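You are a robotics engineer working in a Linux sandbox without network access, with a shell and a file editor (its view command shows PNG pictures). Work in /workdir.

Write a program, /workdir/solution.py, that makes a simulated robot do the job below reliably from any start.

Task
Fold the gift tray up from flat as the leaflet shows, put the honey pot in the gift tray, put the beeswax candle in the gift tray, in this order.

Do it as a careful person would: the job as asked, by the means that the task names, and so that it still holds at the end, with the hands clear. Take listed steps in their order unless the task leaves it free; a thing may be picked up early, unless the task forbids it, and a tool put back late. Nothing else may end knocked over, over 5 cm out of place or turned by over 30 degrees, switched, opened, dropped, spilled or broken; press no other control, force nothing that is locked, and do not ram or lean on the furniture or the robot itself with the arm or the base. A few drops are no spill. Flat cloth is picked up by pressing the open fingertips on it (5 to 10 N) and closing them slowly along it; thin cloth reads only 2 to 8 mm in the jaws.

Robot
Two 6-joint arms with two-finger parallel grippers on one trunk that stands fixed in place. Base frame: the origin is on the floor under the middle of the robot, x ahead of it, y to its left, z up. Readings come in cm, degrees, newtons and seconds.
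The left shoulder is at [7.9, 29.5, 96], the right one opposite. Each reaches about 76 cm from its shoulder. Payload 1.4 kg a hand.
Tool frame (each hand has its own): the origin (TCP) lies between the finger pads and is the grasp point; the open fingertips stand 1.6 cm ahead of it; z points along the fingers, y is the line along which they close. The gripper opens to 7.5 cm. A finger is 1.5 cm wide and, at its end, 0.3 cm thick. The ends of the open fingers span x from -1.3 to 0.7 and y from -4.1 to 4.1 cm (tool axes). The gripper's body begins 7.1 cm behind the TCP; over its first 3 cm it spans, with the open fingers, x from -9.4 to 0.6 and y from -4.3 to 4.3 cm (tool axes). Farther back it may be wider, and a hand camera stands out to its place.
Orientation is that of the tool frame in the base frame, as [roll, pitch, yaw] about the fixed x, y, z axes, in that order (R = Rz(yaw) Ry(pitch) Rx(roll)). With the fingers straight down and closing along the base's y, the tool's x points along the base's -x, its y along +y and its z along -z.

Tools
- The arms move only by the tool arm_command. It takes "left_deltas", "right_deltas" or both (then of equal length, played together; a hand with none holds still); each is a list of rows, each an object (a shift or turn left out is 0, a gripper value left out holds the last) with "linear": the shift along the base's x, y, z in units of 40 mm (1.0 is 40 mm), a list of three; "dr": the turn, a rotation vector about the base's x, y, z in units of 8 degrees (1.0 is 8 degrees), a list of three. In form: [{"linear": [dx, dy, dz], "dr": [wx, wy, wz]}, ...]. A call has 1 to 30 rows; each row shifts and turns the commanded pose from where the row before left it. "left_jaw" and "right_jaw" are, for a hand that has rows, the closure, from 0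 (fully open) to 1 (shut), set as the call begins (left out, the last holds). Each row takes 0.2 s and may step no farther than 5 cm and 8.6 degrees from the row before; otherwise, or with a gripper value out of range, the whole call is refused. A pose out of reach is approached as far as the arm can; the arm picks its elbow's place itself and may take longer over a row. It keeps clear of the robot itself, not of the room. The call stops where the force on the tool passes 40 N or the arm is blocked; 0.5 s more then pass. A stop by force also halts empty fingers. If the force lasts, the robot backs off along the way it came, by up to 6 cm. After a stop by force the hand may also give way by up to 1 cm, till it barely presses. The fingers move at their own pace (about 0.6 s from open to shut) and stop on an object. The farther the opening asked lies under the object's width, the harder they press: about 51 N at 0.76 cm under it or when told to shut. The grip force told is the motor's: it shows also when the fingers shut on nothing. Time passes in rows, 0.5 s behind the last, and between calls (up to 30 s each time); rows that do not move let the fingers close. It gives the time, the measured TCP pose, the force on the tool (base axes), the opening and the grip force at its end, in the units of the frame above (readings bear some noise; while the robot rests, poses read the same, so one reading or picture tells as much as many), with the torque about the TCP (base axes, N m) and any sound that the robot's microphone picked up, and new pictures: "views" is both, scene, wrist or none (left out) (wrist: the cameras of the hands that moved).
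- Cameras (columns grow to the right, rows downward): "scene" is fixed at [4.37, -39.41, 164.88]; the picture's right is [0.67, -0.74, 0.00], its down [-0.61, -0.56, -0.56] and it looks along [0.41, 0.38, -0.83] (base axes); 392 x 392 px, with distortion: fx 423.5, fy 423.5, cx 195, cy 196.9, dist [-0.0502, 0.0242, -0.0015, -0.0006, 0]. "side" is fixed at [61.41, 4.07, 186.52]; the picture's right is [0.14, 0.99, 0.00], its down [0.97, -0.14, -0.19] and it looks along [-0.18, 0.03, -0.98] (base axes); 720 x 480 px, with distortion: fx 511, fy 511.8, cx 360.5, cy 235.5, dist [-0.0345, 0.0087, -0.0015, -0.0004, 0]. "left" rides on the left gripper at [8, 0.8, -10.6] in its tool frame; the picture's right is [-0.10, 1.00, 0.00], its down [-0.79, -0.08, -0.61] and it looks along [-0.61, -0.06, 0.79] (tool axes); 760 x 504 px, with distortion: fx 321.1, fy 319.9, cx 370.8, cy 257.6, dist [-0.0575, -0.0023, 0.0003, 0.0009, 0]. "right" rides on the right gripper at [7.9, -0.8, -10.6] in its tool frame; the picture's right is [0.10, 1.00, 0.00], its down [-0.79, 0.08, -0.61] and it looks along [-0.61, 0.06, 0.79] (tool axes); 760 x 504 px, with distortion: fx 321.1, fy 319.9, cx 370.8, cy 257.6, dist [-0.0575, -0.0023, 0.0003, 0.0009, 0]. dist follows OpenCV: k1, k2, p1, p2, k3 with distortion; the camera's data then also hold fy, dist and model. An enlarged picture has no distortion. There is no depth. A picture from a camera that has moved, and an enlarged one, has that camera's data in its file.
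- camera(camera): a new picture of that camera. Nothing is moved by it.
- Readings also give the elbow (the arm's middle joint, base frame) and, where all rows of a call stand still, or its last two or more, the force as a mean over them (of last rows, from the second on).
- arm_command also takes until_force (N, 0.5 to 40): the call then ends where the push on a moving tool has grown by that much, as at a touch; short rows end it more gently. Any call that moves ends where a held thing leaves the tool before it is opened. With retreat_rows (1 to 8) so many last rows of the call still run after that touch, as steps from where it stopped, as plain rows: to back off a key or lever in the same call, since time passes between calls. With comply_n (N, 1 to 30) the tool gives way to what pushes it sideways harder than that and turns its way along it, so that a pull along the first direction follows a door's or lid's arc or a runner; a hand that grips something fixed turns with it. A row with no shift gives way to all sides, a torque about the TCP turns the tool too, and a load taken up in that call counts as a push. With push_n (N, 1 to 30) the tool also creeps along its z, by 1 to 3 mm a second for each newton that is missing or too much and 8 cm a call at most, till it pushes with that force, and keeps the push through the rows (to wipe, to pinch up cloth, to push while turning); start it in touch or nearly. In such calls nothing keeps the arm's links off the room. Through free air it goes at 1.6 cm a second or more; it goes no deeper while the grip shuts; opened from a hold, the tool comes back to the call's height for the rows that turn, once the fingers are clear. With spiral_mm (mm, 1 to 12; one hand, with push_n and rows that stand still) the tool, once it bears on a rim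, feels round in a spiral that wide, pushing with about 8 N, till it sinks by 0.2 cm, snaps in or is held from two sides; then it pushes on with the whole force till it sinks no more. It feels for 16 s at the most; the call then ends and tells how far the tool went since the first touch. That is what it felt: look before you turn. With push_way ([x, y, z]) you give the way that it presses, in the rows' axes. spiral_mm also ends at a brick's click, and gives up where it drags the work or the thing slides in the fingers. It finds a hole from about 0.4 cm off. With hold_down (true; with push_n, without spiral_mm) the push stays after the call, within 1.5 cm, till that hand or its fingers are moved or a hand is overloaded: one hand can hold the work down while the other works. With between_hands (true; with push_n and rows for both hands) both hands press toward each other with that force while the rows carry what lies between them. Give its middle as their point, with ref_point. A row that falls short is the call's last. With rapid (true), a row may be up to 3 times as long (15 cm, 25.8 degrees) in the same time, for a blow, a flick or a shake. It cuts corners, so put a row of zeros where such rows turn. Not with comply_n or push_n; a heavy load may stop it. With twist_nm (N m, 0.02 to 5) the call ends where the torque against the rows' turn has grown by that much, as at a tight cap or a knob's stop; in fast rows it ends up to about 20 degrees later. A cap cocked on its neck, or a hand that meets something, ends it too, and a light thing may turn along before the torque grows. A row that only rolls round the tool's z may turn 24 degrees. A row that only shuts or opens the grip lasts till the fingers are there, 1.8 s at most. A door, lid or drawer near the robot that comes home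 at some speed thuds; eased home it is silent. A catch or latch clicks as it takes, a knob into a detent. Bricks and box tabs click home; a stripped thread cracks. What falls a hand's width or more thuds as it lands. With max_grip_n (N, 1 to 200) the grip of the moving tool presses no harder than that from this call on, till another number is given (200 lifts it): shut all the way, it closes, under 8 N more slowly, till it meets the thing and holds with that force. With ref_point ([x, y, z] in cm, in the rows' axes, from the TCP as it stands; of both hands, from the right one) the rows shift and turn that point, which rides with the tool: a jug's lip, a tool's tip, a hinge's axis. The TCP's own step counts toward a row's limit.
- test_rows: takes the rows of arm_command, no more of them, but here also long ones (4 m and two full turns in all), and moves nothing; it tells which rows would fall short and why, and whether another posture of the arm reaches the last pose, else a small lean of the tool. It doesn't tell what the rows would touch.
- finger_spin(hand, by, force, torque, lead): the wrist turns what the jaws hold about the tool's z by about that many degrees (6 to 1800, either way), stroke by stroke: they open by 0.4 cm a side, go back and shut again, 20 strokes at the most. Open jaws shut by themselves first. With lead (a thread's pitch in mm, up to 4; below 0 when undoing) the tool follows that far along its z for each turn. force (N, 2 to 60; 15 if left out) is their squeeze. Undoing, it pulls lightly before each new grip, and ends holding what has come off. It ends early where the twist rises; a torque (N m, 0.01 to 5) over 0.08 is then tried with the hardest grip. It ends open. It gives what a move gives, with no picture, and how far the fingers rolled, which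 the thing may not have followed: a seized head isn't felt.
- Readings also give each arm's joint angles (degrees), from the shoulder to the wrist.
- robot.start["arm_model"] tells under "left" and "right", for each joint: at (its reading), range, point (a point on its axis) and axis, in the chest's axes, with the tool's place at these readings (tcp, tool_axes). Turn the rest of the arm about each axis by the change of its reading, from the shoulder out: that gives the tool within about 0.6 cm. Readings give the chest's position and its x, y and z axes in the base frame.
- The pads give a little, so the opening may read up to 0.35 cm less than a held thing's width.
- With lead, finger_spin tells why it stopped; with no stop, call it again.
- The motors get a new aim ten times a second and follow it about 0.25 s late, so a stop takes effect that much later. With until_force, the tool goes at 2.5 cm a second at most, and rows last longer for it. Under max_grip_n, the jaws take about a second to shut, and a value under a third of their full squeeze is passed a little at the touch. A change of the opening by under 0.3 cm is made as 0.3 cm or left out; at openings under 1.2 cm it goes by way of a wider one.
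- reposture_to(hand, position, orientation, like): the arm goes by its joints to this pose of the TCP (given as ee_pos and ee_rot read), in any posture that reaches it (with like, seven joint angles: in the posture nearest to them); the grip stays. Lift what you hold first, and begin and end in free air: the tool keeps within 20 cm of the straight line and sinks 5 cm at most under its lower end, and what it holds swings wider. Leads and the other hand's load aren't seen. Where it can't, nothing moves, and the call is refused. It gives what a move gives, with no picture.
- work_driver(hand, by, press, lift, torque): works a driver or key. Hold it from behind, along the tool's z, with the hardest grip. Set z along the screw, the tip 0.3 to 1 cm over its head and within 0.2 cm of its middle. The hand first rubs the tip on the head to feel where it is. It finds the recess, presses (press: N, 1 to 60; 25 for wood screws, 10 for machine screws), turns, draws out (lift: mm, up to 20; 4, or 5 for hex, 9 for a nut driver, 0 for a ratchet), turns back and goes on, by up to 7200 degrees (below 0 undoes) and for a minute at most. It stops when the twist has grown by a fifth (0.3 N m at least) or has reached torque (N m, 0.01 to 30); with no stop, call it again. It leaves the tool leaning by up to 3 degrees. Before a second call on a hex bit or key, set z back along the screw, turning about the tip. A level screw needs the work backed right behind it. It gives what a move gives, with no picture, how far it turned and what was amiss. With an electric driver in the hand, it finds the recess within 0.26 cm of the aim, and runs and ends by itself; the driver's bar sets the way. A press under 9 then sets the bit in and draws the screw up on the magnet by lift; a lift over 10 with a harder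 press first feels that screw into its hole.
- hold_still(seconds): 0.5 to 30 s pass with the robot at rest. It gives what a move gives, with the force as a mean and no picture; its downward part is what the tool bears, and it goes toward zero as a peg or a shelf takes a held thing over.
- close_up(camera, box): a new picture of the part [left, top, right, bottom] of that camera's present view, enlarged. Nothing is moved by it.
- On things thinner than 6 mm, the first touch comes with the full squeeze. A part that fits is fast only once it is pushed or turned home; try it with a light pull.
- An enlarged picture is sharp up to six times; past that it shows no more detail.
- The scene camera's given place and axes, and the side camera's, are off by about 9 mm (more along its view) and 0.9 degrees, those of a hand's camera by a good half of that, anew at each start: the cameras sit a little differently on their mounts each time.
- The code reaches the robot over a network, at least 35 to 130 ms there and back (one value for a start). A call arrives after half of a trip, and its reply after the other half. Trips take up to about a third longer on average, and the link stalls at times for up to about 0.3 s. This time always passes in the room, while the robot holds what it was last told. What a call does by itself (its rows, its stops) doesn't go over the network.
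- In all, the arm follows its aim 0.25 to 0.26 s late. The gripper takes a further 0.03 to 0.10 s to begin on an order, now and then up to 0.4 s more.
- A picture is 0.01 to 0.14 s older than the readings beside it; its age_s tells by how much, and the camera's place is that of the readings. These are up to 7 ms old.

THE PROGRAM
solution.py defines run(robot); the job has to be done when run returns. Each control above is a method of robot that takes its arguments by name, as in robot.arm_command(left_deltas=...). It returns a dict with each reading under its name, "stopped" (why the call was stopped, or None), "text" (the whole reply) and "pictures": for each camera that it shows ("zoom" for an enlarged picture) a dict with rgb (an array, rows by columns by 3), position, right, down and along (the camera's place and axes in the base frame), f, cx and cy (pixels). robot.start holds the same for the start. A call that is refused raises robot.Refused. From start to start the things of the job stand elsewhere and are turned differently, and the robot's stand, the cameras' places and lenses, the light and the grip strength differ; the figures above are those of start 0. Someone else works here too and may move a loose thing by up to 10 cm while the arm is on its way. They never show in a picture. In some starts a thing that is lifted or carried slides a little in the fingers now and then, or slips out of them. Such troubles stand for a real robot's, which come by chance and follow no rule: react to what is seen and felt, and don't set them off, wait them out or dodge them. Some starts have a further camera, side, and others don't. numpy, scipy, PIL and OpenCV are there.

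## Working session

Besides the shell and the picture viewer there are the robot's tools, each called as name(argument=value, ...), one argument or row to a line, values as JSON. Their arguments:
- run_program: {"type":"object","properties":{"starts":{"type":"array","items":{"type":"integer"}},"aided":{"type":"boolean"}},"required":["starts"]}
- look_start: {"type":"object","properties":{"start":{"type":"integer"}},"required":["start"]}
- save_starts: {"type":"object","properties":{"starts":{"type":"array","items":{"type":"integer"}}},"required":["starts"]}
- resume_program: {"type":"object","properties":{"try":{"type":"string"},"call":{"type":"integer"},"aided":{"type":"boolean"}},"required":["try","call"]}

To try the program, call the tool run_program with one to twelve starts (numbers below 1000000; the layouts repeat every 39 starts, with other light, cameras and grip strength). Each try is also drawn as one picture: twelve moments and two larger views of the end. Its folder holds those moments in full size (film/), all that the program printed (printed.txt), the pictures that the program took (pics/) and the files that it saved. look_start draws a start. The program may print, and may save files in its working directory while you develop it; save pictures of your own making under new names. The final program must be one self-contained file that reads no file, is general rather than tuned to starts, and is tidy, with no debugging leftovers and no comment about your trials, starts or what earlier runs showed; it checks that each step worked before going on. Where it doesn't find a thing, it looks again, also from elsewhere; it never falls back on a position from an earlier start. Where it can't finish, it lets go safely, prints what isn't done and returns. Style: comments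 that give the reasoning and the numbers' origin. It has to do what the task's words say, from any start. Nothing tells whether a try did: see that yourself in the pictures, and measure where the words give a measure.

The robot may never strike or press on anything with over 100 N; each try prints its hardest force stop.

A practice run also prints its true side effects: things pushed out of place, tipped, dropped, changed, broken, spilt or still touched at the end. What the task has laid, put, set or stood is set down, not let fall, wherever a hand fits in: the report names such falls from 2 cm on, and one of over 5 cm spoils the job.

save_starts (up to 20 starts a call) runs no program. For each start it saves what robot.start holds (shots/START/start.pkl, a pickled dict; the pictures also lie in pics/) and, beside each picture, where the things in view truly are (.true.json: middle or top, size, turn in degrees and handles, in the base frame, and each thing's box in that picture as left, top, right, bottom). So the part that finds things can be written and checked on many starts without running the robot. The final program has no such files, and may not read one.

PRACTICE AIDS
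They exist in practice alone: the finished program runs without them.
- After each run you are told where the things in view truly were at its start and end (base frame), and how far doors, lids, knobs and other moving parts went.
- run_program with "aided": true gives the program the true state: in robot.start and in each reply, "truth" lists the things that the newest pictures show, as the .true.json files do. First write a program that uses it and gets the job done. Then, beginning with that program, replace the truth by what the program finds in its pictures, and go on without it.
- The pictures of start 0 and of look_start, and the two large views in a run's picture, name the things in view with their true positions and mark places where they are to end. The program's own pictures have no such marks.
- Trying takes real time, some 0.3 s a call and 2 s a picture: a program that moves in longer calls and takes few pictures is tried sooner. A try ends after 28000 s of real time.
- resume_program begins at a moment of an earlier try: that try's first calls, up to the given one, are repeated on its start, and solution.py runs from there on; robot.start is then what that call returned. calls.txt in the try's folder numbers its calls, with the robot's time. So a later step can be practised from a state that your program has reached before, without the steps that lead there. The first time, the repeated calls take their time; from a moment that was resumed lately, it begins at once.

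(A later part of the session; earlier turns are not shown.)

```bash
cd /workdir && cat src/e_move.py
```

```text
# ---------------------------------------------------------------- moving

OPEN = 7.5
# Balls round the hand (x, y, z from the TCP, radius): body, finger rail, wrist, camera and its stalk.
HAND = np.array([[-4.4, 0, -11.6, 4.8], [-4.4, 3.2, -9.2, 2.6], [-4.4, -3.2, -9.2, 2.6], [-4.4, 0, -17.5, 4.3],
                 [-7.6, 0, -8.9, 2.0], [8.4, 0, -11.8, 2.0], [3.5, 0, -13.0, 1.5]])
FINGER = np.array([[-0.2, 0.3, 0.5, 1.0], [-1.5, 0.5, -2.4, 1.7], [-3.0, 0.7, -5.4, 2.3]])
# The robot's guard keeps the hand off its own beam, which acts like a box up to this x and z.
BEAM = np.array([16.0, 86.0])
# Hands pass over the table at this height, above the pot and the upright end flaps (11.5 cm).
CRUISE = TABLE + 14


def balls(poses, gap):
    """Centres (pose, ball, 3) and radii of the balls round the hand; the fingers' come last."""
    fingers = FINGER + [0, gap / 2, 0, 0]
    local = np.r_[HAND, fingers, fingers * [1, -1, 1, 1]]
    points, axes = np.array([p.point for p in poses]), np.array([p.axes for p in poses])
    return points[:, None] + (local[:, :3] - TIP) @ axes.transpose(0, 2, 1), local[:, 3]


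def finger_room(pose, gap, points):
    """The least distance of points from the fingers: wedges that widen by 30 degrees along -x and 13 along y."""
    x, y, z = ((points - pose.point) @ pose.axes).T
    out = abs(y) - gap / 2
    return np.max([x - 0.7, (-0.75 - x) * cos(30) + z * sin(30), out - 0.3 + z * sin(13), -out, z, -z - 9], 0).min()


def apart(poses, gap, others, other_gap):
    """The least distance between two hands that go through these poses together."""
    (a, radii), (b, other_radii) = balls(poses, gap), balls(others, other_gap)
    return (length(a[:, :, None] - b[:, None]) - radii[:, None] - other_radii).min()


class Mover:
    """The robot's calls, with the arms' friction, calibration and surroundings taken into account."""

    def __init__(self, robot):
        self.robot = robot
        self.arms = [Arm("left", 1, robot.start), Arm("right", -1, robot.start)]
        self.tracker = Tracker(self.arms)
        self.tray = self.tracker.tray
        self.edge = None
        self.things = {}
        self.heard = ""

    def arm(self, side):
        return self.arms[0 if side > 0 else 1]

    def other(self, arm):
        return self.arm(-arm.side)

    def call(self, control, **arguments):
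        try:
            reply = getattr(self.robot, control)(**arguments)
        except self.robot.Refused as refusal:
            raise Failed(f"a move was refused ({refusal})")
        for arm in self.arms:
            arm.read(reply)
        self.heard += " ".join(str(reply[key]) for key in reply if "sound" in key)
        return reply

    def wait(self, seconds):
        self.call("hold_still", seconds=seconds)

    def synchronise(self, arm):
        """Makes the robot's command for this hand a known one; the hand must be in free air."""
        tcp, axes = forward(arm.side, arm.measured)
        joints = arm.measured.copy()
        self.call("reposture_to", hand=arm.name, position=tcp.tolist(),
                  orientation=Rotation.from_matrix(axes).as_euler("xyz", degrees=True).tolist())
        arm.adopt(joints)

    def move(self, paths, pace=1.0, gaps=None, rest=0, **options):
        """Takes hands through equally long lists of poses in step, at pace cm a row, and sets their openings."""
        gaps = gaps or {}
        starts = {arm: arm.aim for arm in paths}
        steps = []
        for ends in zip(*paths.values()):
            legs = list(zip(starts.values(), ends))
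            count = int(np.ceil(max(max(length(b.point - a.point) / pace, (length(b.force) - length(a.force)) / 0.9,
                                        length(turn_vector(b.axes @ a.axes.T)) / min(7.5, 7 * pace), 0.1)
                                    for a, b in legs)))
            steps += [[a.towards(b, (k + 1) / count) for a, b in legs] for k in range(count)]
            starts = dict(zip(paths, ends))
        for k, arm in enumerate(paths):
            if steps and self.spare(arm, [step[k] for step in steps]) < 0:
                raise Failed(f"the {arm.name} hand cannot reach")
        rows = {arm: [] for arm in [*paths, *gaps]}
        for step in steps:
            commands = {arm: arm.command(pose) for arm, pose in zip(paths, step)}
            # A row may be 5 cm and 8.6 degrees long at most.
            count = int(max(max(length(end[0] - arm.sent[0]) / 4.8, length(turn_vector(end[1] @ arm.sent[1].T)) / 8.4)
                            for arm, end in commands.items())) + 1
            for arm in rows:
                rows[arm] += [row(arm.sent, commands[arm], 1 / count) if arm in paths else {}] * count
                arm.sent = commands.get(arm, arm.sent)
        total = max(len(next(iter(rows.values()))) + rest, 1)
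        size = int(np.ceil(total / np.ceil(total / 30)))
        for first in range(0, total, size):
            arguments = {f"{arm.name}_deltas": (rows[arm] + [{}] * total)[first:min(first + size, total)] for arm in rows}
            arguments.update({f"{arm.name}_jaw": 1 - gap / OPEN for arm, gap in gaps.items()})
            reply = self.call("arm_command", **arguments, **options)
            trouble = reply["stopped"] or next((key for key in reply if "out of reach" in key), None)
            if trouble:
                for arm in paths:
                    arm.adopt(arm.measured)
                raise Failed(f"a move ended early ({trouble})")

    def go(self, arm, *poses, gap=None, **options):
        self.move({arm: list(poses)}, gaps=None if gap is None else {arm: gap}, **options)

    def grip(self, arm, gap, **options):
        """Opens or shuts the fingers, and gives them the time for it."""
        self.move({}, gaps={arm: gap}, rest=4, **options)

    def press(self, touches, force):
        """Sets fingertips down and presses; at 11 cm/s the first touch alone would pass the 40 N stop."""
        self.move({arm: [touch.moved(0.8 * UP)] for arm, touch in touches.items()}, pace=1.5, rest=1)
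        self.move({arm: [touch.pressing(-force * UP)] for arm, touch in touches.items()}, pace=0.2, rest=1)

    def above(self, arm, pose, height):
        """The pose raised to a height, and eased toward a comfortable one as far as the joints need it."""
        raised = pose.moved(max(height - pose.point[2], 0) * UP)
        outward = (pose.point - SHOULDER * [1, arm.side, 1])[:2]
        away = angle_of(*outward)
        camera = away + 180 + np.clip(wrap(angle_of(*pose.axes[:2, 0]) - away - 180), -100, 100)
        easy = Pose(raised.point - max(length(outward) - 50, 0) * unit(away), pointing(camera, 20, away))
        eased = [raised.towards(easy, part) for part in np.linspace(0, 1, 9)]
        return max(eased, key=lambda candidate: min(self.spare(arm, [candidate]), 4))

    def route(self, arm, goal, height=CRUISE):
        """Poses that lead up to a height, across by the joints, and down to a goal."""
        ends = [self.above(arm, pose, height) for pose in (arm.aim, goal)]
        first, last = (arm.solve(pose.point, pose.axes)[0] for pose in ends)
        across = []
        for part in np.linspace(0, 1, int(abs(last - first).max() / 20) + 2)[1:-1]:
            pose = arm.true_pose(first + part * (last - first))
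            pose.point[2] = ends[0].point[2] * (1 - part) + ends[1].point[2] * part
            across.append(self.above(arm, pose, height))
        return [ends[0]] + across + [ends[1], goal]

    def routes(self, goals, height=CRUISE):
        routes = {arm: self.route(arm, goal, height) for arm, goal in goals.items()}
        count = max(map(len, routes.values()))
        return {arm: r[:-2] + r[-2:-1] * (count - len(r) + 1) + r[-1:] for arm, r in routes.items()}

    def travel(self, goals, height=CRUISE, gaps=None):
        """Brings free hands to their goals at the same time."""
        self.move(self.routes(goals, height), pace=3.5, gaps=gaps, rest=1)

    def parking(self, arm):
        return Pose([34, 30 * arm.side, CRUISE + 4], pointing(180))

    def park(self, *arms):
        self.travel({arm: self.parking(arm) for arm in arms})

    def spare(self, arm, poses):
        return arm.solve(np.array([p.point for p in poses]), np.array([p.axes for p in poses]))[1].min()

    def room(self, arm, poses, gap=0.0, tray=None, ignore=None):
        """The least clearance (cm) of a hand in these poses; 4 degrees to a joint's limit count as 1 cm."""
        centres, radii = balls(poses, gap)
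        body, body_radii = centres[:, :len(HAND)], radii[:len(HAND)]
        rooms = [self.spare(arm, poses) / 4, (body[..., 2] - body_radii).min() - TABLE + 1,
                 (length(np.maximum(body[..., ::2] - BEAM, 0)) - body_radii).min() + 1]
        for name, foot in self.things.items():
            if name != ignore:
                beyond = np.stack([length((centres - foot)[..., :2]) - 2.6, (centres - foot)[..., 2] - 6.5], -1)
                rooms.append((length(np.maximum(beyond, 0)) - radii).min())
        if self.edge is not None:
            # The leaflet's stand is at the back of the table; the hands keep to the front 40 cm.
            rooms.append(self.edge + 42 - (centres[..., 0] + radii).max())
        if tray:
            rim = tray.rim(ignore)
            rooms.append((length(body[:, :, None] - rim[::3]) - body_radii[:, None]).min() + 1)
            rooms.append(0.5 + 2 * min(finger_room(pose, gap, rim) for pose in poses))
        self.rooms = rooms
        return min(rooms)

    def berth(self, *trays):
        """How far the tray in these states stays from the pot and the candle."""
        rim = np.concatenate([tray.rim() for tray in trays])
        return min(length((rim - foot)[:, :2]).min() - 2.6 for foot in self.things.values())

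    def ease(self, arm, poses, *arguments, **options):
        """A posture's score: its room, up to 3 cm, less a little for a twisted wrist."""
        twist = abs(arm.solve(poses[0].point, poses[0].axes)[0][5])
        return min(self.room(arm, poses, *arguments, **options), 3) * (1 - twist / 800)

    def allowed(self, paths):
        """Asks the robot whether its own guards would let hands through these poses in step."""
        rows = {}
        for arm, poses in paths.items():
            ends = [arm.sent, *map(copy.copy(arm).command, poses)]
            rows[f"{arm.name}_deltas"] = [row(a, b) for a, b in zip(ends, ends[1:])]
        return "short" not in self.robot.test_rows(**rows)["text"]

    def choose(self, options, what, height=CRUISE):
        """The best of (score, {arm: poses}, ...) that the robot allows, with the way there at a height, if any."""
        for score, paths, *more in sorted(options, key=lambda option: -option[0])[:25]:
            routes = self.routes({arm: poses[0] for arm, poses in paths.items()}, height) if height else {}
            whole = {arm: routes.get(arm, [None])[:-1] + poses for arm, poses in paths.items()}
            if score > 0 and min(self.spare(*path) for path in whole.items()) > 0.5 and self.allowed(whole):
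                return paths, *more
        raise Failed(f"no posture was found to {what}")

    def picture(self, arm):
        view = View(self.robot.camera(camera=arm.name)["pictures"][arm.name])
        return view, arm.joints_in(view)

    def look(self, *arms, span=1.5, loaded=False, guesses=({},)):
        """Fits the tray in new pictures of these hands, searching wider if it is not where it was expected.

        Each guess gives angles that creases may now have; the first one is what was intended.
        """
        tracker, pictures = self.tracker, [(arm, *self.picture(arm)) for arm in arms]
        for reach, yaw_reach in (span, 4 * span), (12, 30):
            before, results = (tracker.state, tracker.spread), []
            for guess in guesses:
                tracker.store(*before)
                for hinge, angle in guess.items():
                    self.tray[hinge] = angle
                    tracker.reset(36 + HINGES.index(hinge), 8)
                scores = [tracker.fit(*picture, reach, yaw_reach, loaded) for picture in pictures]
                if any(scores):
                    scores = [score or tracker.fit(*picture, 0.5, 2, loaded) for score, picture in zip(scores, pictures)]
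                    results.append((sum(scores) + 3 * (guess is guesses[0]), tracker.state, tracker.spread))
            if results:
                tracker.store(*max(results, key=lambda result: result[0])[1:])
                return [view for _, view, _ in pictures]
            tracker.store(*before)
            tracker.doubt(6, 20, 6.0 * (abs(self.tray.state[3:5]).max() > 2), {h: 8.0 for h in HINGES if self.tray[h] > 5})
        raise Failed("the tray was not seen")
```

```bash
cd /workdir && sed -n 1,420p src/f_job.py
```

```text
# ---------------------------------------------------------------- the job

# A crease keeps this part of a bend that is held for some seconds, less about 3 degrees.
KEPT, SETTING_TIME = 0.615, 4.0
# Walls that lean in would catch the inner end wall, so they are set just short of upright.
WALL_ANGLE, EAR_ANGLE = 87.0, 88.0
FIRST_BEND, DROOP, ROCK = 115.0, 10.0, 65.0
SCOOP_GAP, STRADDLE, PIN_FORCE = 5.5, 3.0, 11.0
# The inner fingertip's way in rolling an end: u, z, the hand's tilt, the opening.
ROLL = [(20.0, 11.0, 22, 0.0), (19.5, 4.8, 22, 0.0), (17.0, 5.3, 22, 0.0), (15.0, 6.8, 22, 0.0), (13.0, 7.5, 22, 0.0),
        (10.5, 7.5, 22, 5.0), (9.0, 7.5, 22, 5.0), (6.6, 7.2, 22, 5.0), (4.7, 6.0, 22, 5.0), (4.7, 4.4, 12, 4.5), (5.2, 3.0, 4, 3.9),
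        (6.3, 2.5, 0, 2.8), (7.3, 2.5, 0, 1.8)]


def springs_back_to(bend):
    return KEPT * bend - 3


def leanings(tilts=(14, 28), ways=range(0, 360, 45), cameras=range(90, 271, 45)):
    """(tilt, tool axes) for a finger that only has to press."""
    return [(tilt, pointing(camera, tilt, way)) for camera in cameras
            for tilt, way in [(0, 0), *itertools.product(tilts, ways)]]


class Job(Mover):
    def survey(self):
        """Calibrates the arms on the flat blank, and finds it, the table's edge, the pot and the candle."""
        start = self.robot.start["pictures"]
        shots = [(arm, view, arm.joints_in(view)) for arm in self.arms for view in [View(start[arm.name])]]
        for arm in self.arms:
            self.synchronise(arm)
        # From the outside across the table, then back at its front edge, then forward at the things.
        stations = [((38, 27, 97), 110, 5, 0), ((30, 18, 93), 165, 15, 180), ((30, 27, 99), 180, 8, 0),
                    ((34, 36, 95), 200, 4, 180), ((33, 16, 96), 215, 4, 180)]
        for number, ((x, y, z), camera, tilt, way) in enumerate(stations):
            self.travel({arm: Pose([x, y * arm.side, z], pointing(camera * arm.side, tilt, way)) for arm in self.arms},
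                        gaps=dict.fromkeys(self.arms, OPEN))
            shots += [(arm, *self.picture(arm)) for arm in self.arms]
            if number == 2:
                for arm in self.arms:
                    self.tracker.seat_camera(arm, [view for owner, view, _ in shots if owner is arm])
            if number >= 2 and self.make_out(shots):
                return
        raise Failed("the blank, the table's edge, the pot or the candle was not found")

    def make_out(self, shots):
        """Tries to find everything in the survey's pictures, taking the newest ones first."""
        self.tray.state[[0, 1, 5]] = 42, 0, 0
        self.tray.state[:] = search([view for _, view, _ in shots[-2:]], self.tray, 26, 2.0, 90, 5.0).state
        self.tracker.doubt(10, 30)
        sights = []
        for arm, view, joints in shots[::-1]:
            if self.tracker.fit(arm, view, joints, 6, 10):
                sights.append((arm, view, joints))
        for arm, view, joints in sights:
            arm.place_camera(view, arm.true_pose(joints), arm.error)
        if not all(sum(owner is arm for owner, _, _ in sights) >= 2 for arm in self.arms):
            return False
        self.edge = find_table_edge([view for _, view, _ in sights], 0)
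        if self.edge is None:
            return False
        for name in SHAPES:
            self.things[name] = find_thing(name, [(view, self.tray) for _, view, _ in sights],
                                           (self.edge + 4, -55), (self.edge + 40, 62))
        self.things = {name: foot for name, foot in self.things.items() if foot is not None}
        return len(self.things) == len(SHAPES)

    def watching(self, arm):
        """A pose beside the tray from which this hand's camera sees it in the clear half of its picture."""
        axes = pointing(180 + 15 * arm.side, 35, -90 * arm.side)
        point = self.tray.middle - axes @ [-1, 0, 25]
        return self.above(arm, Pose([max(point[0], 30), *point[1:]], axes), CRUISE)

    def withdraw(self, arm, distance=4.5):
        """Draws a hand straight back out of the work, and sets it to watch."""
        self.go(arm, arm.aim.back(distance), pace=1.5)
        self.travel({arm: self.watching(arm)})

    def review(self, *guesses):
        """Sets both hands to watch, and finds what has become of the tray; guesses are as for look."""
        self.travel({arm: self.watching(arm) for arm in self.arms})
        self.tray.lay()
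        self.tracker.doubt(0.8, 4, folds=dict.fromkeys(HINGES, 2.5))
        self.look(*self.arms, guesses=guesses or ({},))

    def has_moved(self, *arms):
        """Looks at the tray once more, and tells whether it is no longer where the hands were sent for it."""
        before = self.tray.copy()
        self.look(*arms)
        return length(self.tray.middle - before.middle) > 1.5 or abs(wrap(self.tray.yaw - before.yaw)) > 6

    # ---- sliding the flat blank

    def slide(self, stages):
        """Slides the flat blank through these states with a fingertip of each hand pressed on it."""
        tray = self.tray
        choices = {arm: [] for arm in self.arms}
        for arm, (u, v) in itertools.product(self.arms, itertools.product((-11.5, -6, 0, 6, 11.5), (-8.5, 0, 8.5))):
            points = np.array([stage.at(u, v, CARD) for stage in stages])
            if points[:, 0].min() > self.edge + 3 and (points[2] - stages[2].middle)[1] * arm.side > 4:
                # Fingers that point the way they go put no load on the soft wrist.
                way = (points[-1] - points[0]) / (length(points[-1] - points[0]) + 2)
                postures = [(self.ease(arm, poses[::2]) + axes[:, 2] @ way - tilt / 150, poses)
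                            for tilt, axes in leanings() for poses in [[touching(point, axes) for point in points]]]
                choices[arm] += sorted(postures, key=lambda posture: -posture[0])[:4]
        # Fingers far apart and on opposite sides of the middle steer best.
        options = [(min(a, b, apart(left[::2], 0, right[::2], 0) - 5) + length(left[0].point - right[0].point) / 30
                    - length(left[0].point + right[0].point - 2 * tray.middle) / 20,
                    {arm: [poses[0].moved(4 * UP)] + poses for arm, poses in zip(self.arms, (left, right))})
                   for (a, left), (b, right) in itertools.product(*choices.values())]
        paths, = self.choose(options, "slide the blank")
        self.travel({arm: poses[0] for arm, poses in paths.items()}, gaps=dict.fromkeys(self.arms, 0.0))
        if self.has_moved(*self.arms):
            return
        self.press({arm: poses[1] for arm, poses in paths.items()}, 4.5)
        # The soft arms trail and the fingers creep, so what is still missing is seen and made up.
        goal = stages[-1]
        for _ in range(5):
            spin, shift = wrap(goal.yaw - tray.yaw), goal.middle - tray.middle
            if abs(spin) < 4 and length(shift) < 0.9:
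                break
            drags = {arm: [arm.aim.turned(part * spin * UP, tray.middle).moved(part * shift * [1, 1, 0]).point
                           for part in np.linspace(0.25, 1, 4)] for arm in self.arms}
            drags = {arm: [Pose(point, arm.aim.axes, arm.force) for point in points] for arm, points in drags.items()}
            if (min(self.room(arm, poses) for arm, poses in drags.items()) < 0.3 or not self.allowed(drags)
                    or max(length(arm.aim.point - arm.pose.point) for arm in self.arms) > 3.5):
                break
            self.move(drags, pace=1.5, rest=2)
            tray.move(0.7 * spin * UP, tray.middle, 0.7 * shift).lay()
            self.tracker.doubt(2, 10)
            self.look(*self.arms, span=4, loaded=True)
        self.move({arm: [arm.pose.moved(UP), arm.pose.moved([0, 2 * arm.side, 6])] for arm in self.arms}, pace=2.5, rest=1)
        self.tracker.doubt(1, 4)
        self.look(*self.arms)

    def way_to_edge(self):
        """The next stages toward lying lengthwise to the robot, with one end flap out over the table's edge."""
        askew = wrap(self.tray.yaw, 180)
        plans = [self.tray.stages([self.edge + 9 if abs(askew) < 40 else max(self.edge + 13, 32), lane],
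                                  np.clip(-askew, -50, 50)) for lane in np.arange(-14, 15, 2)]
        # Both hands work best in the middle, but the blank must pass the pot and the candle.
        return max(plans, key=lambda plan: 10 * min(self.berth(*plan[1:]), 3) - abs(plan[-1].middle[1]))

    def arrived(self, stages, shift, spin):
        return length(stages[-1].middle - self.tray.middle) < shift and abs(wrap(stages[-1].yaw - self.tray.yaw)) < spin

    # ---- folding

    def swing(self, arm, hinge, hold, angle):
        """Turns a gripped panel about its crease; the table holds the floor against it."""
        angles = np.linspace(self.tray.lay()[hinge], angle, int(abs(angle - self.tray[hinge]) / 12) + 2)
        self.go(arm, *[self.tray.folded(hinge, a).place(hinge, hold) for a in angles], pace=0.9, rest=1)
        self.tray[hinge] = angle

    def crease(self, arm, hinge, hold, bend):
        """Overbends a gripped panel, follows it back to where it stands by itself, and lets go."""
        self.swing(arm, hinge, hold, bend)
        self.wait(SETTING_TIME)
        self.swing(arm, hinge, hold, springs_back_to(bend))
        self.let_go(arm)

    def pinch(self, arm):
        self.grip(arm, 0)
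        # The card reads 0.2 cm in the jaws.
        if arm.gap < 0.08:
            raise Failed("the fingers missed the card")

    def let_go(self, arm):
        self.grip(arm, STRADDLE)
        self.go(arm, arm.aim.back(4.5), pace=1.5)

    def wall_holds(self, s, places=(-3, 0, 3), leans=(-30, -15, 0, 15, 30)):
        return [on_panel(u, s * (WALL_HINGE + 2.3), lean - 90 * s, flip)
                for u in places for lean in leans for flip in SIGNS]

    def scoops(self, hand, s, places):
        """The two best ways (score, poses) for a hand to slip a finger under a flat wall and swing it up."""
        tray, ways = self.tray, []
        for hold in self.wall_holds(s, places):
            swing = [tray.folded(("wall", s), a).place(("wall", s), hold) for a in (35, 80, FIRST_BEND)]
            # The lower fingertip goes 2.4 cm in under the wall, clear of the table, where it would jam.
            entry = touching(tray.at(hold.point[0], s * (WALL_EDGE - 2.4), 0.6), swing[0].axes, SCOOP_GAP)
            outside = entry.moved(4.5 * s * tray.axes[:, 1])
            poses = [outside.moved(3 * UP), outside, entry]
            ways.append((min(self.ease(hand, poses, SCOOP_GAP), self.ease(hand, swing)), poses))
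        return sorted(ways, key=lambda way: -way[0])[:2]

    def scoop(self, hand, wall, entry, pivot, axis, tip):
        """Has the blank tipped about an axis by tip(degrees) till a wall's edge is up, and goes in under it."""
        tray, flat = self.tray, self.tray.copy()
        spot = wall, flat.local(entry.point)[0], wall[1] * WALL_EDGE
        rate = np.radians(np.cross(axis, flat.face(*spot)[0] - pivot)[2])
        for _ in range(6):
            edge = tray.face(*spot)[0]
            if 2.0 < edge[2] - TABLE < 4.4:
                self.go(hand, entry.moved((edge - flat.face(*spot)[0]) * [1, 1, 0]), pace=0.8)
                tray.state[:] = flat.state
                return
            more = np.clip((TABLE + 3.0 - edge[2]) / rate, -6, 12)
            tip(more)
            tray.move(more * axis, pivot)
            self.tracker.doubt(0.7, 2, 6, dict.fromkeys(HINGES, 3.0))
            self.look(self.other(hand), hand)
        raise Failed("the blank did not tip up")

    def stand_up(self, hand, wall):
        """Shuts the fingers on the wall that lies on the lower one, and folds it."""
        self.pinch(hand)
        self.tray[wall] = 30
        self.tracker.doubt(1.0, 3, 3, {wall: 5})
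        self.look(self.other(hand), loaded=True)
        self.crease(hand, wall, self.tray.hold_of(wall, hand.pose), FIRST_BEND)
        self.review(*({wall: angle} for angle in (self.tray[wall], 45, 22, 0)))

    def first_wall(self):
        """Seesaws the blank on the table's edge to get under a long wall, and folds that."""
        tray = self.tray
        far, options = np.sign(tray.axes[0, 0]), []
        for hand in self.arms:
            presser, s, presses = self.other(hand), int(far * hand.side), []
            for lever, v, tilt, way in itertools.product((2.6, 1.9, 1.2), (2.5, 4.5), (15, 22, 30, 36), (0, 30)):
                point = tray.at(0, -s * v, CARD)
                point += tray.axes[:, 0] * (self.edge - lever - point[0]) / tray.axes[0, 0]
                touch = touching(point, pointing(180, tilt, 180 - hand.side * way))
                poses = [touch.moved(3 * UP), touch, touch.moved(-0.35 * lever * UP)]
                # The nearer to the robot, the more the hand has to lean back over the rising blank.
                shy = max(17.5 - 0.11 * tilt * cos(way) - touch.point[0], 0)
                presses.append((min(self.ease(presser, poses), 1.5) + lever / 2 - max(tilt - 22, 0) / 20 - shy, poses, lever))
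            options += [(min(a, apart(scoop[1:], SCOOP_GAP, press[1:], 0) - 3) + b / 2, {hand: scoop, presser: press},
                         hand, ("wall", s), lever)
                        for a, scoop in self.scoops(hand, s, (3 * far, 5.5 * far)) for b, press, lever in presses]
        paths, hand, wall, lever = self.choose(options, "seesaw the blank")
        presser = self.other(hand)
        self.travel({arm: poses[0] for arm, poses in paths.items()}, gaps={hand: SCOOP_GAP, presser: 0})
        if self.has_moved(*self.arms):
            return
        self.move({arm: poses[1:2] for arm, poses in paths.items()}, pace=0.5)
        # The soft arm goes little more than half of the way that it is sent against the card.
        self.scoop(hand, wall, paths[hand][2], np.array([self.edge, 0, TABLE]), -LEFT,
                   lambda more: self.go(presser, presser.aim.moved(-1.8 * lever * sin(more) * UP), pace=0.3, rest=1))
        self.go(presser, presser.aim.moved(2 * UP), pace=0.5)
        self.withdraw(presser, 3)
        self.stand_up(hand, wall)

    def take(self, arm, panel, hold):
        """Goes down over a standing panel from just above it and grips it. Returns the grip as it came out."""
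        pose = self.tray.place(panel, hold)
        self.go(arm, pose.back(4.5), pose)
        self.pinch(arm)
        return self.tray.hold_of(panel, arm.pose)

    def second_wall(self, s):
        """Tips the blank up by the standing wall to get under the other one, and folds that."""
        tray, standing, options = self.tray, ("wall", -s), []
        pivot, axis = tray.at(0, -s * WALL_HINGE), s * tray.axes[:, 0]
        for hand in self.arms:
            holder = self.other(hand)
            for (a, scoop), hold in itertools.product(self.scoops(hand, s, (-3, 0, 3)), self.wall_holds(-s)):
                pose = tray.place(standing, hold)
                poses = [pose.back(4.5), pose, pose.turned(24 * axis, pivot)]
                b = min(self.ease(holder, poses, STRADDLE), apart(scoop, SCOOP_GAP, poses, STRADDLE) - 5)
                options.append((min(a, b) + (a + b) / 10, {hand: scoop, holder: poses}, hand, hold))
        paths, hand, hold = self.choose(options, "tip the blank up")
        holder, before = self.other(hand), tray.copy()
        self.travel({arm: poses[0] for arm, poses in paths.items()}, gaps={hand: SCOOP_GAP, holder: STRADDLE})
        if self.has_moved(*self.arms):
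            return
        _, outside, entry = tray.follow(before, paths[hand])
        self.go(hand, outside)
        self.take(holder, standing, hold)
        upright = holder.aim

        def tip(more):
            self.go(holder, holder.aim.turned(more * axis, pivot), pace=0.6, rest=1)

        # The crease opens by some degrees before it bears the blank's weight.
        tip(DROOP)
        tray[standing] -= DROOP
        self.scoop(hand, ("wall", s), entry, pivot, axis, tip)
        self.go(holder, upright, pace=0.6)
        tray[standing] += DROOP
        self.let_go(holder)
        self.travel({holder: self.watching(holder)})
        self.stand_up(hand, ("wall", s))

    def ways_across(self):
        """(score, stages) of the best ways to lie crosswise, turning either way, so that each hand has one end."""
        tray, ways = self.tray, []
        for spin in wrap(np.array([90, -90]) - tray.yaw):
            plans = [tray.stages([max(self.edge + 7, x), lane], spin) for x in (32, 35, 38) for lane in range(-8, 15, 2)]
            ways += [max(((min(self.berth(*plan[1:]), 3) - abs(plan[-1].middle[1]) / 20 - abs(plan[-1].middle[0] - 35) / 10,
                           plan) for plan in plans), key=lambda way: way[0])] if abs(spin) < 110 else []
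        return ways

    def turn_across(self):
        """Drags the tray round by a wall; where the wrist can't do all of the turn, half of it is done."""
        tray, options = self.tray, []
        for (berth, stages), count, s, upright in itertools.product(self.ways_across(), (5, 3), SIGNS, (0, 1)):
            wall = "wall", s
            held = [stage.folded(wall, max(tray[wall], 85 * upright)) for stage in stages[:count]]
            for arm, hold in itertools.product(self.arms, self.wall_holds(s, (0,))):
                poses = [stage.place(wall, hold) for stage in [tray, *held[::2], stages[count - 1]]]
                poses = [poses[0].back(4.5)] + poses + [poses[-1].back(4.5)]
                room = min(self.ease(arm, poses, STRADDLE), berth, 1.5)
                options.append((room * count + berth, {arm: poses}, arm, wall, hold, held))
        paths, arm, wall, hold, held = self.choose([option for option in options if option[0] > 3], "turn the tray")
        self.travel({arm: paths[arm][0]}, gaps={arm: STRADDLE})
        if self.has_moved(*self.arms):
            return
        hold = self.take(arm, wall, hold)
        self.go(arm, *[stage.place(wall, hold).moved(0.7 * UP) for stage in [tray, *held[1:]]])
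        tray.state[:6] = held[-1].state[:6]
        self.go(arm, tray.place(wall, hold), pace=0.5)
        self.let_go(arm)
        self.review()

    def pin(self, works, spots, swept, what, gap):
        """Chooses among (score, arm, poses, ...) for one hand, and pins the floor at one of the spots with the other.

        The pinning hand keeps clear of the tray as it is and as it will be (swept). Returns the
        working hand, which is then at its first pose, its poses and the rest; None if the tray has moved.
        """
        tray, options = self.tray, []
        for worker in self.arms:
            holder = self.other(worker)
            best = sorted((work for work in works if work[1] is worker and work[0] > 0), key=lambda work: -work[0])[:6]
            for spot, (tilt, axes) in itertools.product(spots, leanings()) if best else ():
                touch = touching(tray.at(*spot, CARD), axes)
                pin = [touch.back(6), touch]
                b = min(self.ease(holder, pin, 0, tray), self.ease(holder, pin[1:], 0, swept)) - tilt / 100
                for a, _, poses, *more in best if b > 0 else ():
                    c = apart(poses, gap, pin[1:], 0) - 5
                    options.append((min(a, b, c) + (a + b + min(c, 5)) / 10,
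                                    {worker: poses, holder: pin + pin[1:] * (len(poses) - 2)}, worker, *more))
        paths, worker, *more = self.choose(options, what)
        holder, before = self.other(worker), tray.copy()
        self.travel({arm: poses[0] for arm, poses in paths.items()}, gaps={worker: gap, holder: 0})
        if self.has_moved(*self.arms):
            return None
        touch, = tray.follow(before, paths[holder][1:2])
        self.press({holder: touch}, PIN_FORCE)
        self.tracker.doubt(0.3, 1.5)
        self.look(worker)
        return worker, tray.follow(before, paths[worker]), *more

    def unpin(self, holder):
        self.go(holder, holder.pose, holder.pose.back(6), pace=2)

    def set_wall(self, s):
        """Pushes a wall far enough over the floor that it stands upright afterward."""
        tray, wall, works = self.tray, ("wall", s), []
        bend, inward = (WALL_ANGLE + 3) / KEPT, -s * tray.axes[:, 1]
        for arm, u, (tilt, axes) in itertools.product(self.arms, (-3, 3), leanings((15, 30))):
            if axes[:, 2] @ inward > -0.01 and tray.at(u, 0)[1] * arm.side > tray.middle[1] * arm.side:
                faces = [tray.folded(wall, a).face(wall, u, s * (WALL_HINGE + 4)) for a in np.linspace(80, bend, 5)]
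                arc = [touching(point, axes, 0, normal) for point, normal in faces]
                outside = arc[0].moved(-(5.35 * cos(tray[wall]) + 1.2) * inward)
                poses = [outside.moved(4 * UP), outside] + arc
                works.append((min(self.ease(arm, poses, 0, tray, wall), 2) + axes[:, 2] @ inward, arm, poses, faces[-1][1]))
        taken = self.pin(works, [(u, -2.5 * s) for u in (-5, 5)], tray.folded(wall, bend), "push a wall over", 0)
        if taken:
            arm, poses, normal = taken
            self.go(arm, *poses[:-1], poses[-1].pressing(-2.5 * normal), pace=0.8, rest=1)
            self.wait(SETTING_TIME)
            self.go(arm, *poses[-2::-1])
            self.unpin(self.other(arm))
            self.review(*({wall: angle} for angle in (WALL_ANGLE, 70, 52)))

    def fold_ear(self, e, s):
        tray, ear, works = self.tray, ("ear", e, s), []
        bend = (EAR_ANGLE + 3) / KEPT
        for arm, lean, flip in itertools.product(self.arms, (-30, -15, 0, 15, 30), SIGNS):
            hold = on_panel(e * (EAR_HINGE + 3.7), s * (WALL_HINGE + 2.5), lean - 90 * s, flip)
            swing = [tray.folded(ear, a).place(ear, hold) for a in np.linspace(tray[ear] + 12, bend, 5)]
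            poses = [swing[0].back(4.5)] + swing
            works.append((min(self.ease(arm, poses[:2], 4.0), self.ease(arm, swing, 0.3, tray, ear)), arm, poses, hold))
        places = (6, 11.5) if tray["outer", -e] < 10 else (6,)
        taken = self.pin(works, [(-e * u, v) for u in places for v in (-2, 2)], tray, "fold an ear", 4.0)
        if taken:
            arm, _, hold = taken
            # The wrist's roll is nearly used up, so the jaws do the first degrees as they shut.
            tray[ear] += 12
            self.crease(arm, ear, self.take(arm, ear, hold), bend)
            self.unpin(self.other(arm))
            self.review(*({ear: angle} for angle in (EAR_ANGLE, 65, 45, 22, 0)))

    def raise_end(self, e):
        """Rocks the tray up over the crease of an end flap, which lies on the table; the flap then stands off it."""
        tray, flap, options = self.tray, ("outer", e), []
        pivot, axis = tray.at(e * OUTER_HINGE, 0), e * tray.axes[:, 1]
        for arm, s in itertools.product(self.arms, SIGNS):
            for hold in self.wall_holds(s, leans=(-35, -20, 20, 35)):
                pose = tray.place(("wall", s), hold)
                poses = [pose.back(4.5)] + [pose.turned(a * axis, pivot) for a in np.linspace(0, ROCK, 4)]
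                room = min(self.ease(arm, poses[:2], STRADDLE, tray, ("wall", s)), self.ease(arm, poses))
                options.append((room * max(-poses[-1].axes[2, 2], 0.1), {arm: poses}, arm, ("wall", s), hold))
        paths, arm, wall, hold = self.choose(options, "rock the tray")
        self.travel({arm: paths[arm][0]}, gaps={arm: STRADDLE})
        if self.has_moved(*self.arms):
            return
        self.take(arm, wall, hold)
        pivot, axis = tray.at(e * OUTER_HINGE, 0), e * tray.axes[:, 1]
        poses = [arm.aim.turned(a * axis, pivot) for a in np.linspace(0, ROCK, 7)]
        self.go(arm, *poses[1:], pace=0.9)
        self.wait(SETTING_TIME)
        self.go(arm, *poses[-2::-1], pace=0.9)
        self.let_go(arm)
        self.review(*({flap: angle} for angle in (springs_back_to(ROCK), 22, 8)))

    def roll_end(self, e):
        """Sweeps an end flap up and over with one finger while the other backs it, and pinches its tabs home."""
        tray, works = self.tray, []
        inward = angle_of(*(-e * tray.axes[:2, 0]))
        for arm, camera in itertools.product(self.arms, (90, -90)):
            poses = []
            for u, z, tilt, gap in ROLL:
                axes = pointing(inward + camera, tilt, inward)
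                closing = axes[:, 1] * np.sign(axes[:, 1] @ unit(inward))
```

```bash
cd /workdir && sed -n 410,460p src/f_job.py; cat mk.py; cat show.sh; cat last.sh; cat mont.py; ls dev
```

```text
        self.review(*({flap: angle} for angle in (springs_back_to(ROCK), 22, 8)))

    def roll_end(self, e):
        """Sweeps an end flap up and over with one finger while the other backs it, and pinches its tabs home."""
        tray, works = self.tray, []
        inward = angle_of(*(-e * tray.axes[:2, 0]))
        for arm, camera in itertools.product(self.arms, (90, -90)):
            poses = []
            for u, z, tilt, gap in ROLL:
                axes = pointing(inward + camera, tilt, inward)
                closing = axes[:, 1] * np.sign(axes[:, 1] @ unit(inward))
                poses.append(Pose(tray.at(e * u, 0, z) - gap / 2 * closing, axes))
            works.append((min(self.ease(arm, poses[:5]), self.ease(arm, poses[5:], 5.0)), arm, poses))
        taken = self.pin(works, [(-e * u, v) for u in (4, 6) for v in (-2.5, 0, 2.5)], tray, "roll an end", ROLL[0][3])
        if taken:
            arm, poses = taken
            for gap, part in itertools.groupby(zip(ROLL, poses), lambda pair: pair[0][3]):
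                self.go(arm, *[pose for _, pose in part], gap=gap, pace=0.6, rest=2)
                self.picture(self.other(arm))
            self.grip(arm, 0, max_grip_n=25)
            self.wait(2)
            self.let_go(arm)
            self.unpin(self.other(arm))
            self.review(*({("outer", e): a, ("top", e): b, ("inner", e): b}
                          for a, b in ((90, 90), (52, 52), (52, 35), (52, 18), (52, 0))))

    def locked(self, e):
        return self.tray["outer", e] > 75 and self.tray["top", e] + self.tray["inner", e] > 150

    def next_fold(self):
        """The leaflet's first step that is not done yet, as (method, arguments...); None when the tray stands."""
        tray = self.tray
        low, high = sorted(SIGNS, key=lambda s: tray["wall", s])
        open_ends = [e for e in SIGNS if not self.locked(e)]
        if tray["wall", high] < 40:
            stages = self.way_to_edge()
            placed = self.arrived(stages, 4, 7) and abs(stages[-1].middle - tray.middle)[0] < 1.5
            return (self.first_wall,) if placed else (self.slide, stages)
        if tray["wall", low] < 40:
            return self.second_wall, low
        if open_ends and not any(self.arrived(stages, 5, 15) for _, stages in self.ways_across()):
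            return (self.turn_across,)
        if len(open_ends) == 2 and tray["wall", low] < 81:
            return self.set_wall, low
        todo = ([(self.fold_ear, e, s) for e in open_ends for s in SIGNS if not 78 < tray["ear", e, s] < 102]
                + [(self.raise_end, e) for e in open_ends if tray["outer", e] < 27]
                + [(self.roll_end, e) for e in open_ends])
        return todo[0] if todo else None
import sys,glob,pickle,base64,zlib
# mk.py final | mk.py K1 [run K0]: builds solution.py
s=''.join(open(f).read() for f in sorted(glob.glob('src/*.py')))
if sys.argv[1]!='final':
    state,k0,n0='',0,0
    if len(sys.argv)>2:
        d=glob.glob(f'runs/{sys.argv[2]}*')[0]; k0=int(sys.argv[3]); b=open(f'{d}/state{k0}.pkl','rb').read(); n0=pickle.loads(b)[0]
        state=base64.b64encode(zlib.compress(b)).decode(); print('resume',d[5:],'call',n0)
    s+=open('dev/truth.py').read()+f'STATE={state!r}\nK0={k0}\nK1={sys.argv[1]}\nN0={n0}\n'+open('dev/hook.py').read()
import os
if os.environ.get("X"): s+=open("dev/"+os.environ["X"]+".py").read()
open('solution.py','w').write(s); compile(s,'solution.py','exec')
#!/bin/bash
# show.sh n [filter-out regex]: the out.txt of the last n runs from a step on
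for d in $(/workdir/last.sh ${1:-1}); do echo "## $d"; sed -n "/=== step ${2:-0} /,\$p" $d/out.txt | grep -v -E "${3:-survey:}" | grep -v -E '^\s+(~|\^|File "solution.py", line [0-9]+, in (run|move)$)' | cut -c1-${4:-190}; done
#!/bin/bash
ls -d /workdir/runs/* | sort -t/ -k4 -n | tail -${1:-1}
import sys,glob
from PIL import Image, ImageDraw
# usage: mont.py run cols scale names...
d=sys.argv[1]
if d=='last': d=sorted(glob.glob('runs/*'),key=lambda s:int(s.split('/')[1].split('_')[0]))[-1]
elif not d.startswith('runs'): d=glob.glob(f'runs/{int(d):03d}_*')[0]
cols=int(sys.argv[2]); sc=float(sys.argv[3]); fs=[]
for n in sys.argv[4:]: fs+=sorted(glob.glob(f'{d}/{n}*.png')+glob.glob(f'{d}/{n}*.jpg'))
ims=[Image.open(f).convert('RGB') for f in fs]
W=int(max(i.width for i in ims)*sc);H=int(max(i.height for i in ims)*sc)
m=Image.new('RGB',(W*min(cols,len(ims)),H*((len(ims)+cols-1)//cols)))
for k,(i,f) in enumerate(zip(ims,fs)):
    s=min(W/i.width,H/i.height); i=i.resize((int(i.width*s),int(i.height*s)),Image.LANCZOS); ImageDraw.Draw(i).text((3,3),f.split('/')[-1],fill=(255,0,0)); m.paste(i,((k%cols)*W,(k//cols)*H))
m.save('v.png'); print(m.size)
cam.py
dry.py
e1.py
e10.py
e11.py
e12.py
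e13.py
e2.py
e3.py
e4.py
e5.py
e6.py
e7.py
e8.py
e9.py
hook.py
imp.py
kin.py
lib0.py
probe.py
tfit.py
truth.py
w_ear.py
why.py
x1.py
```

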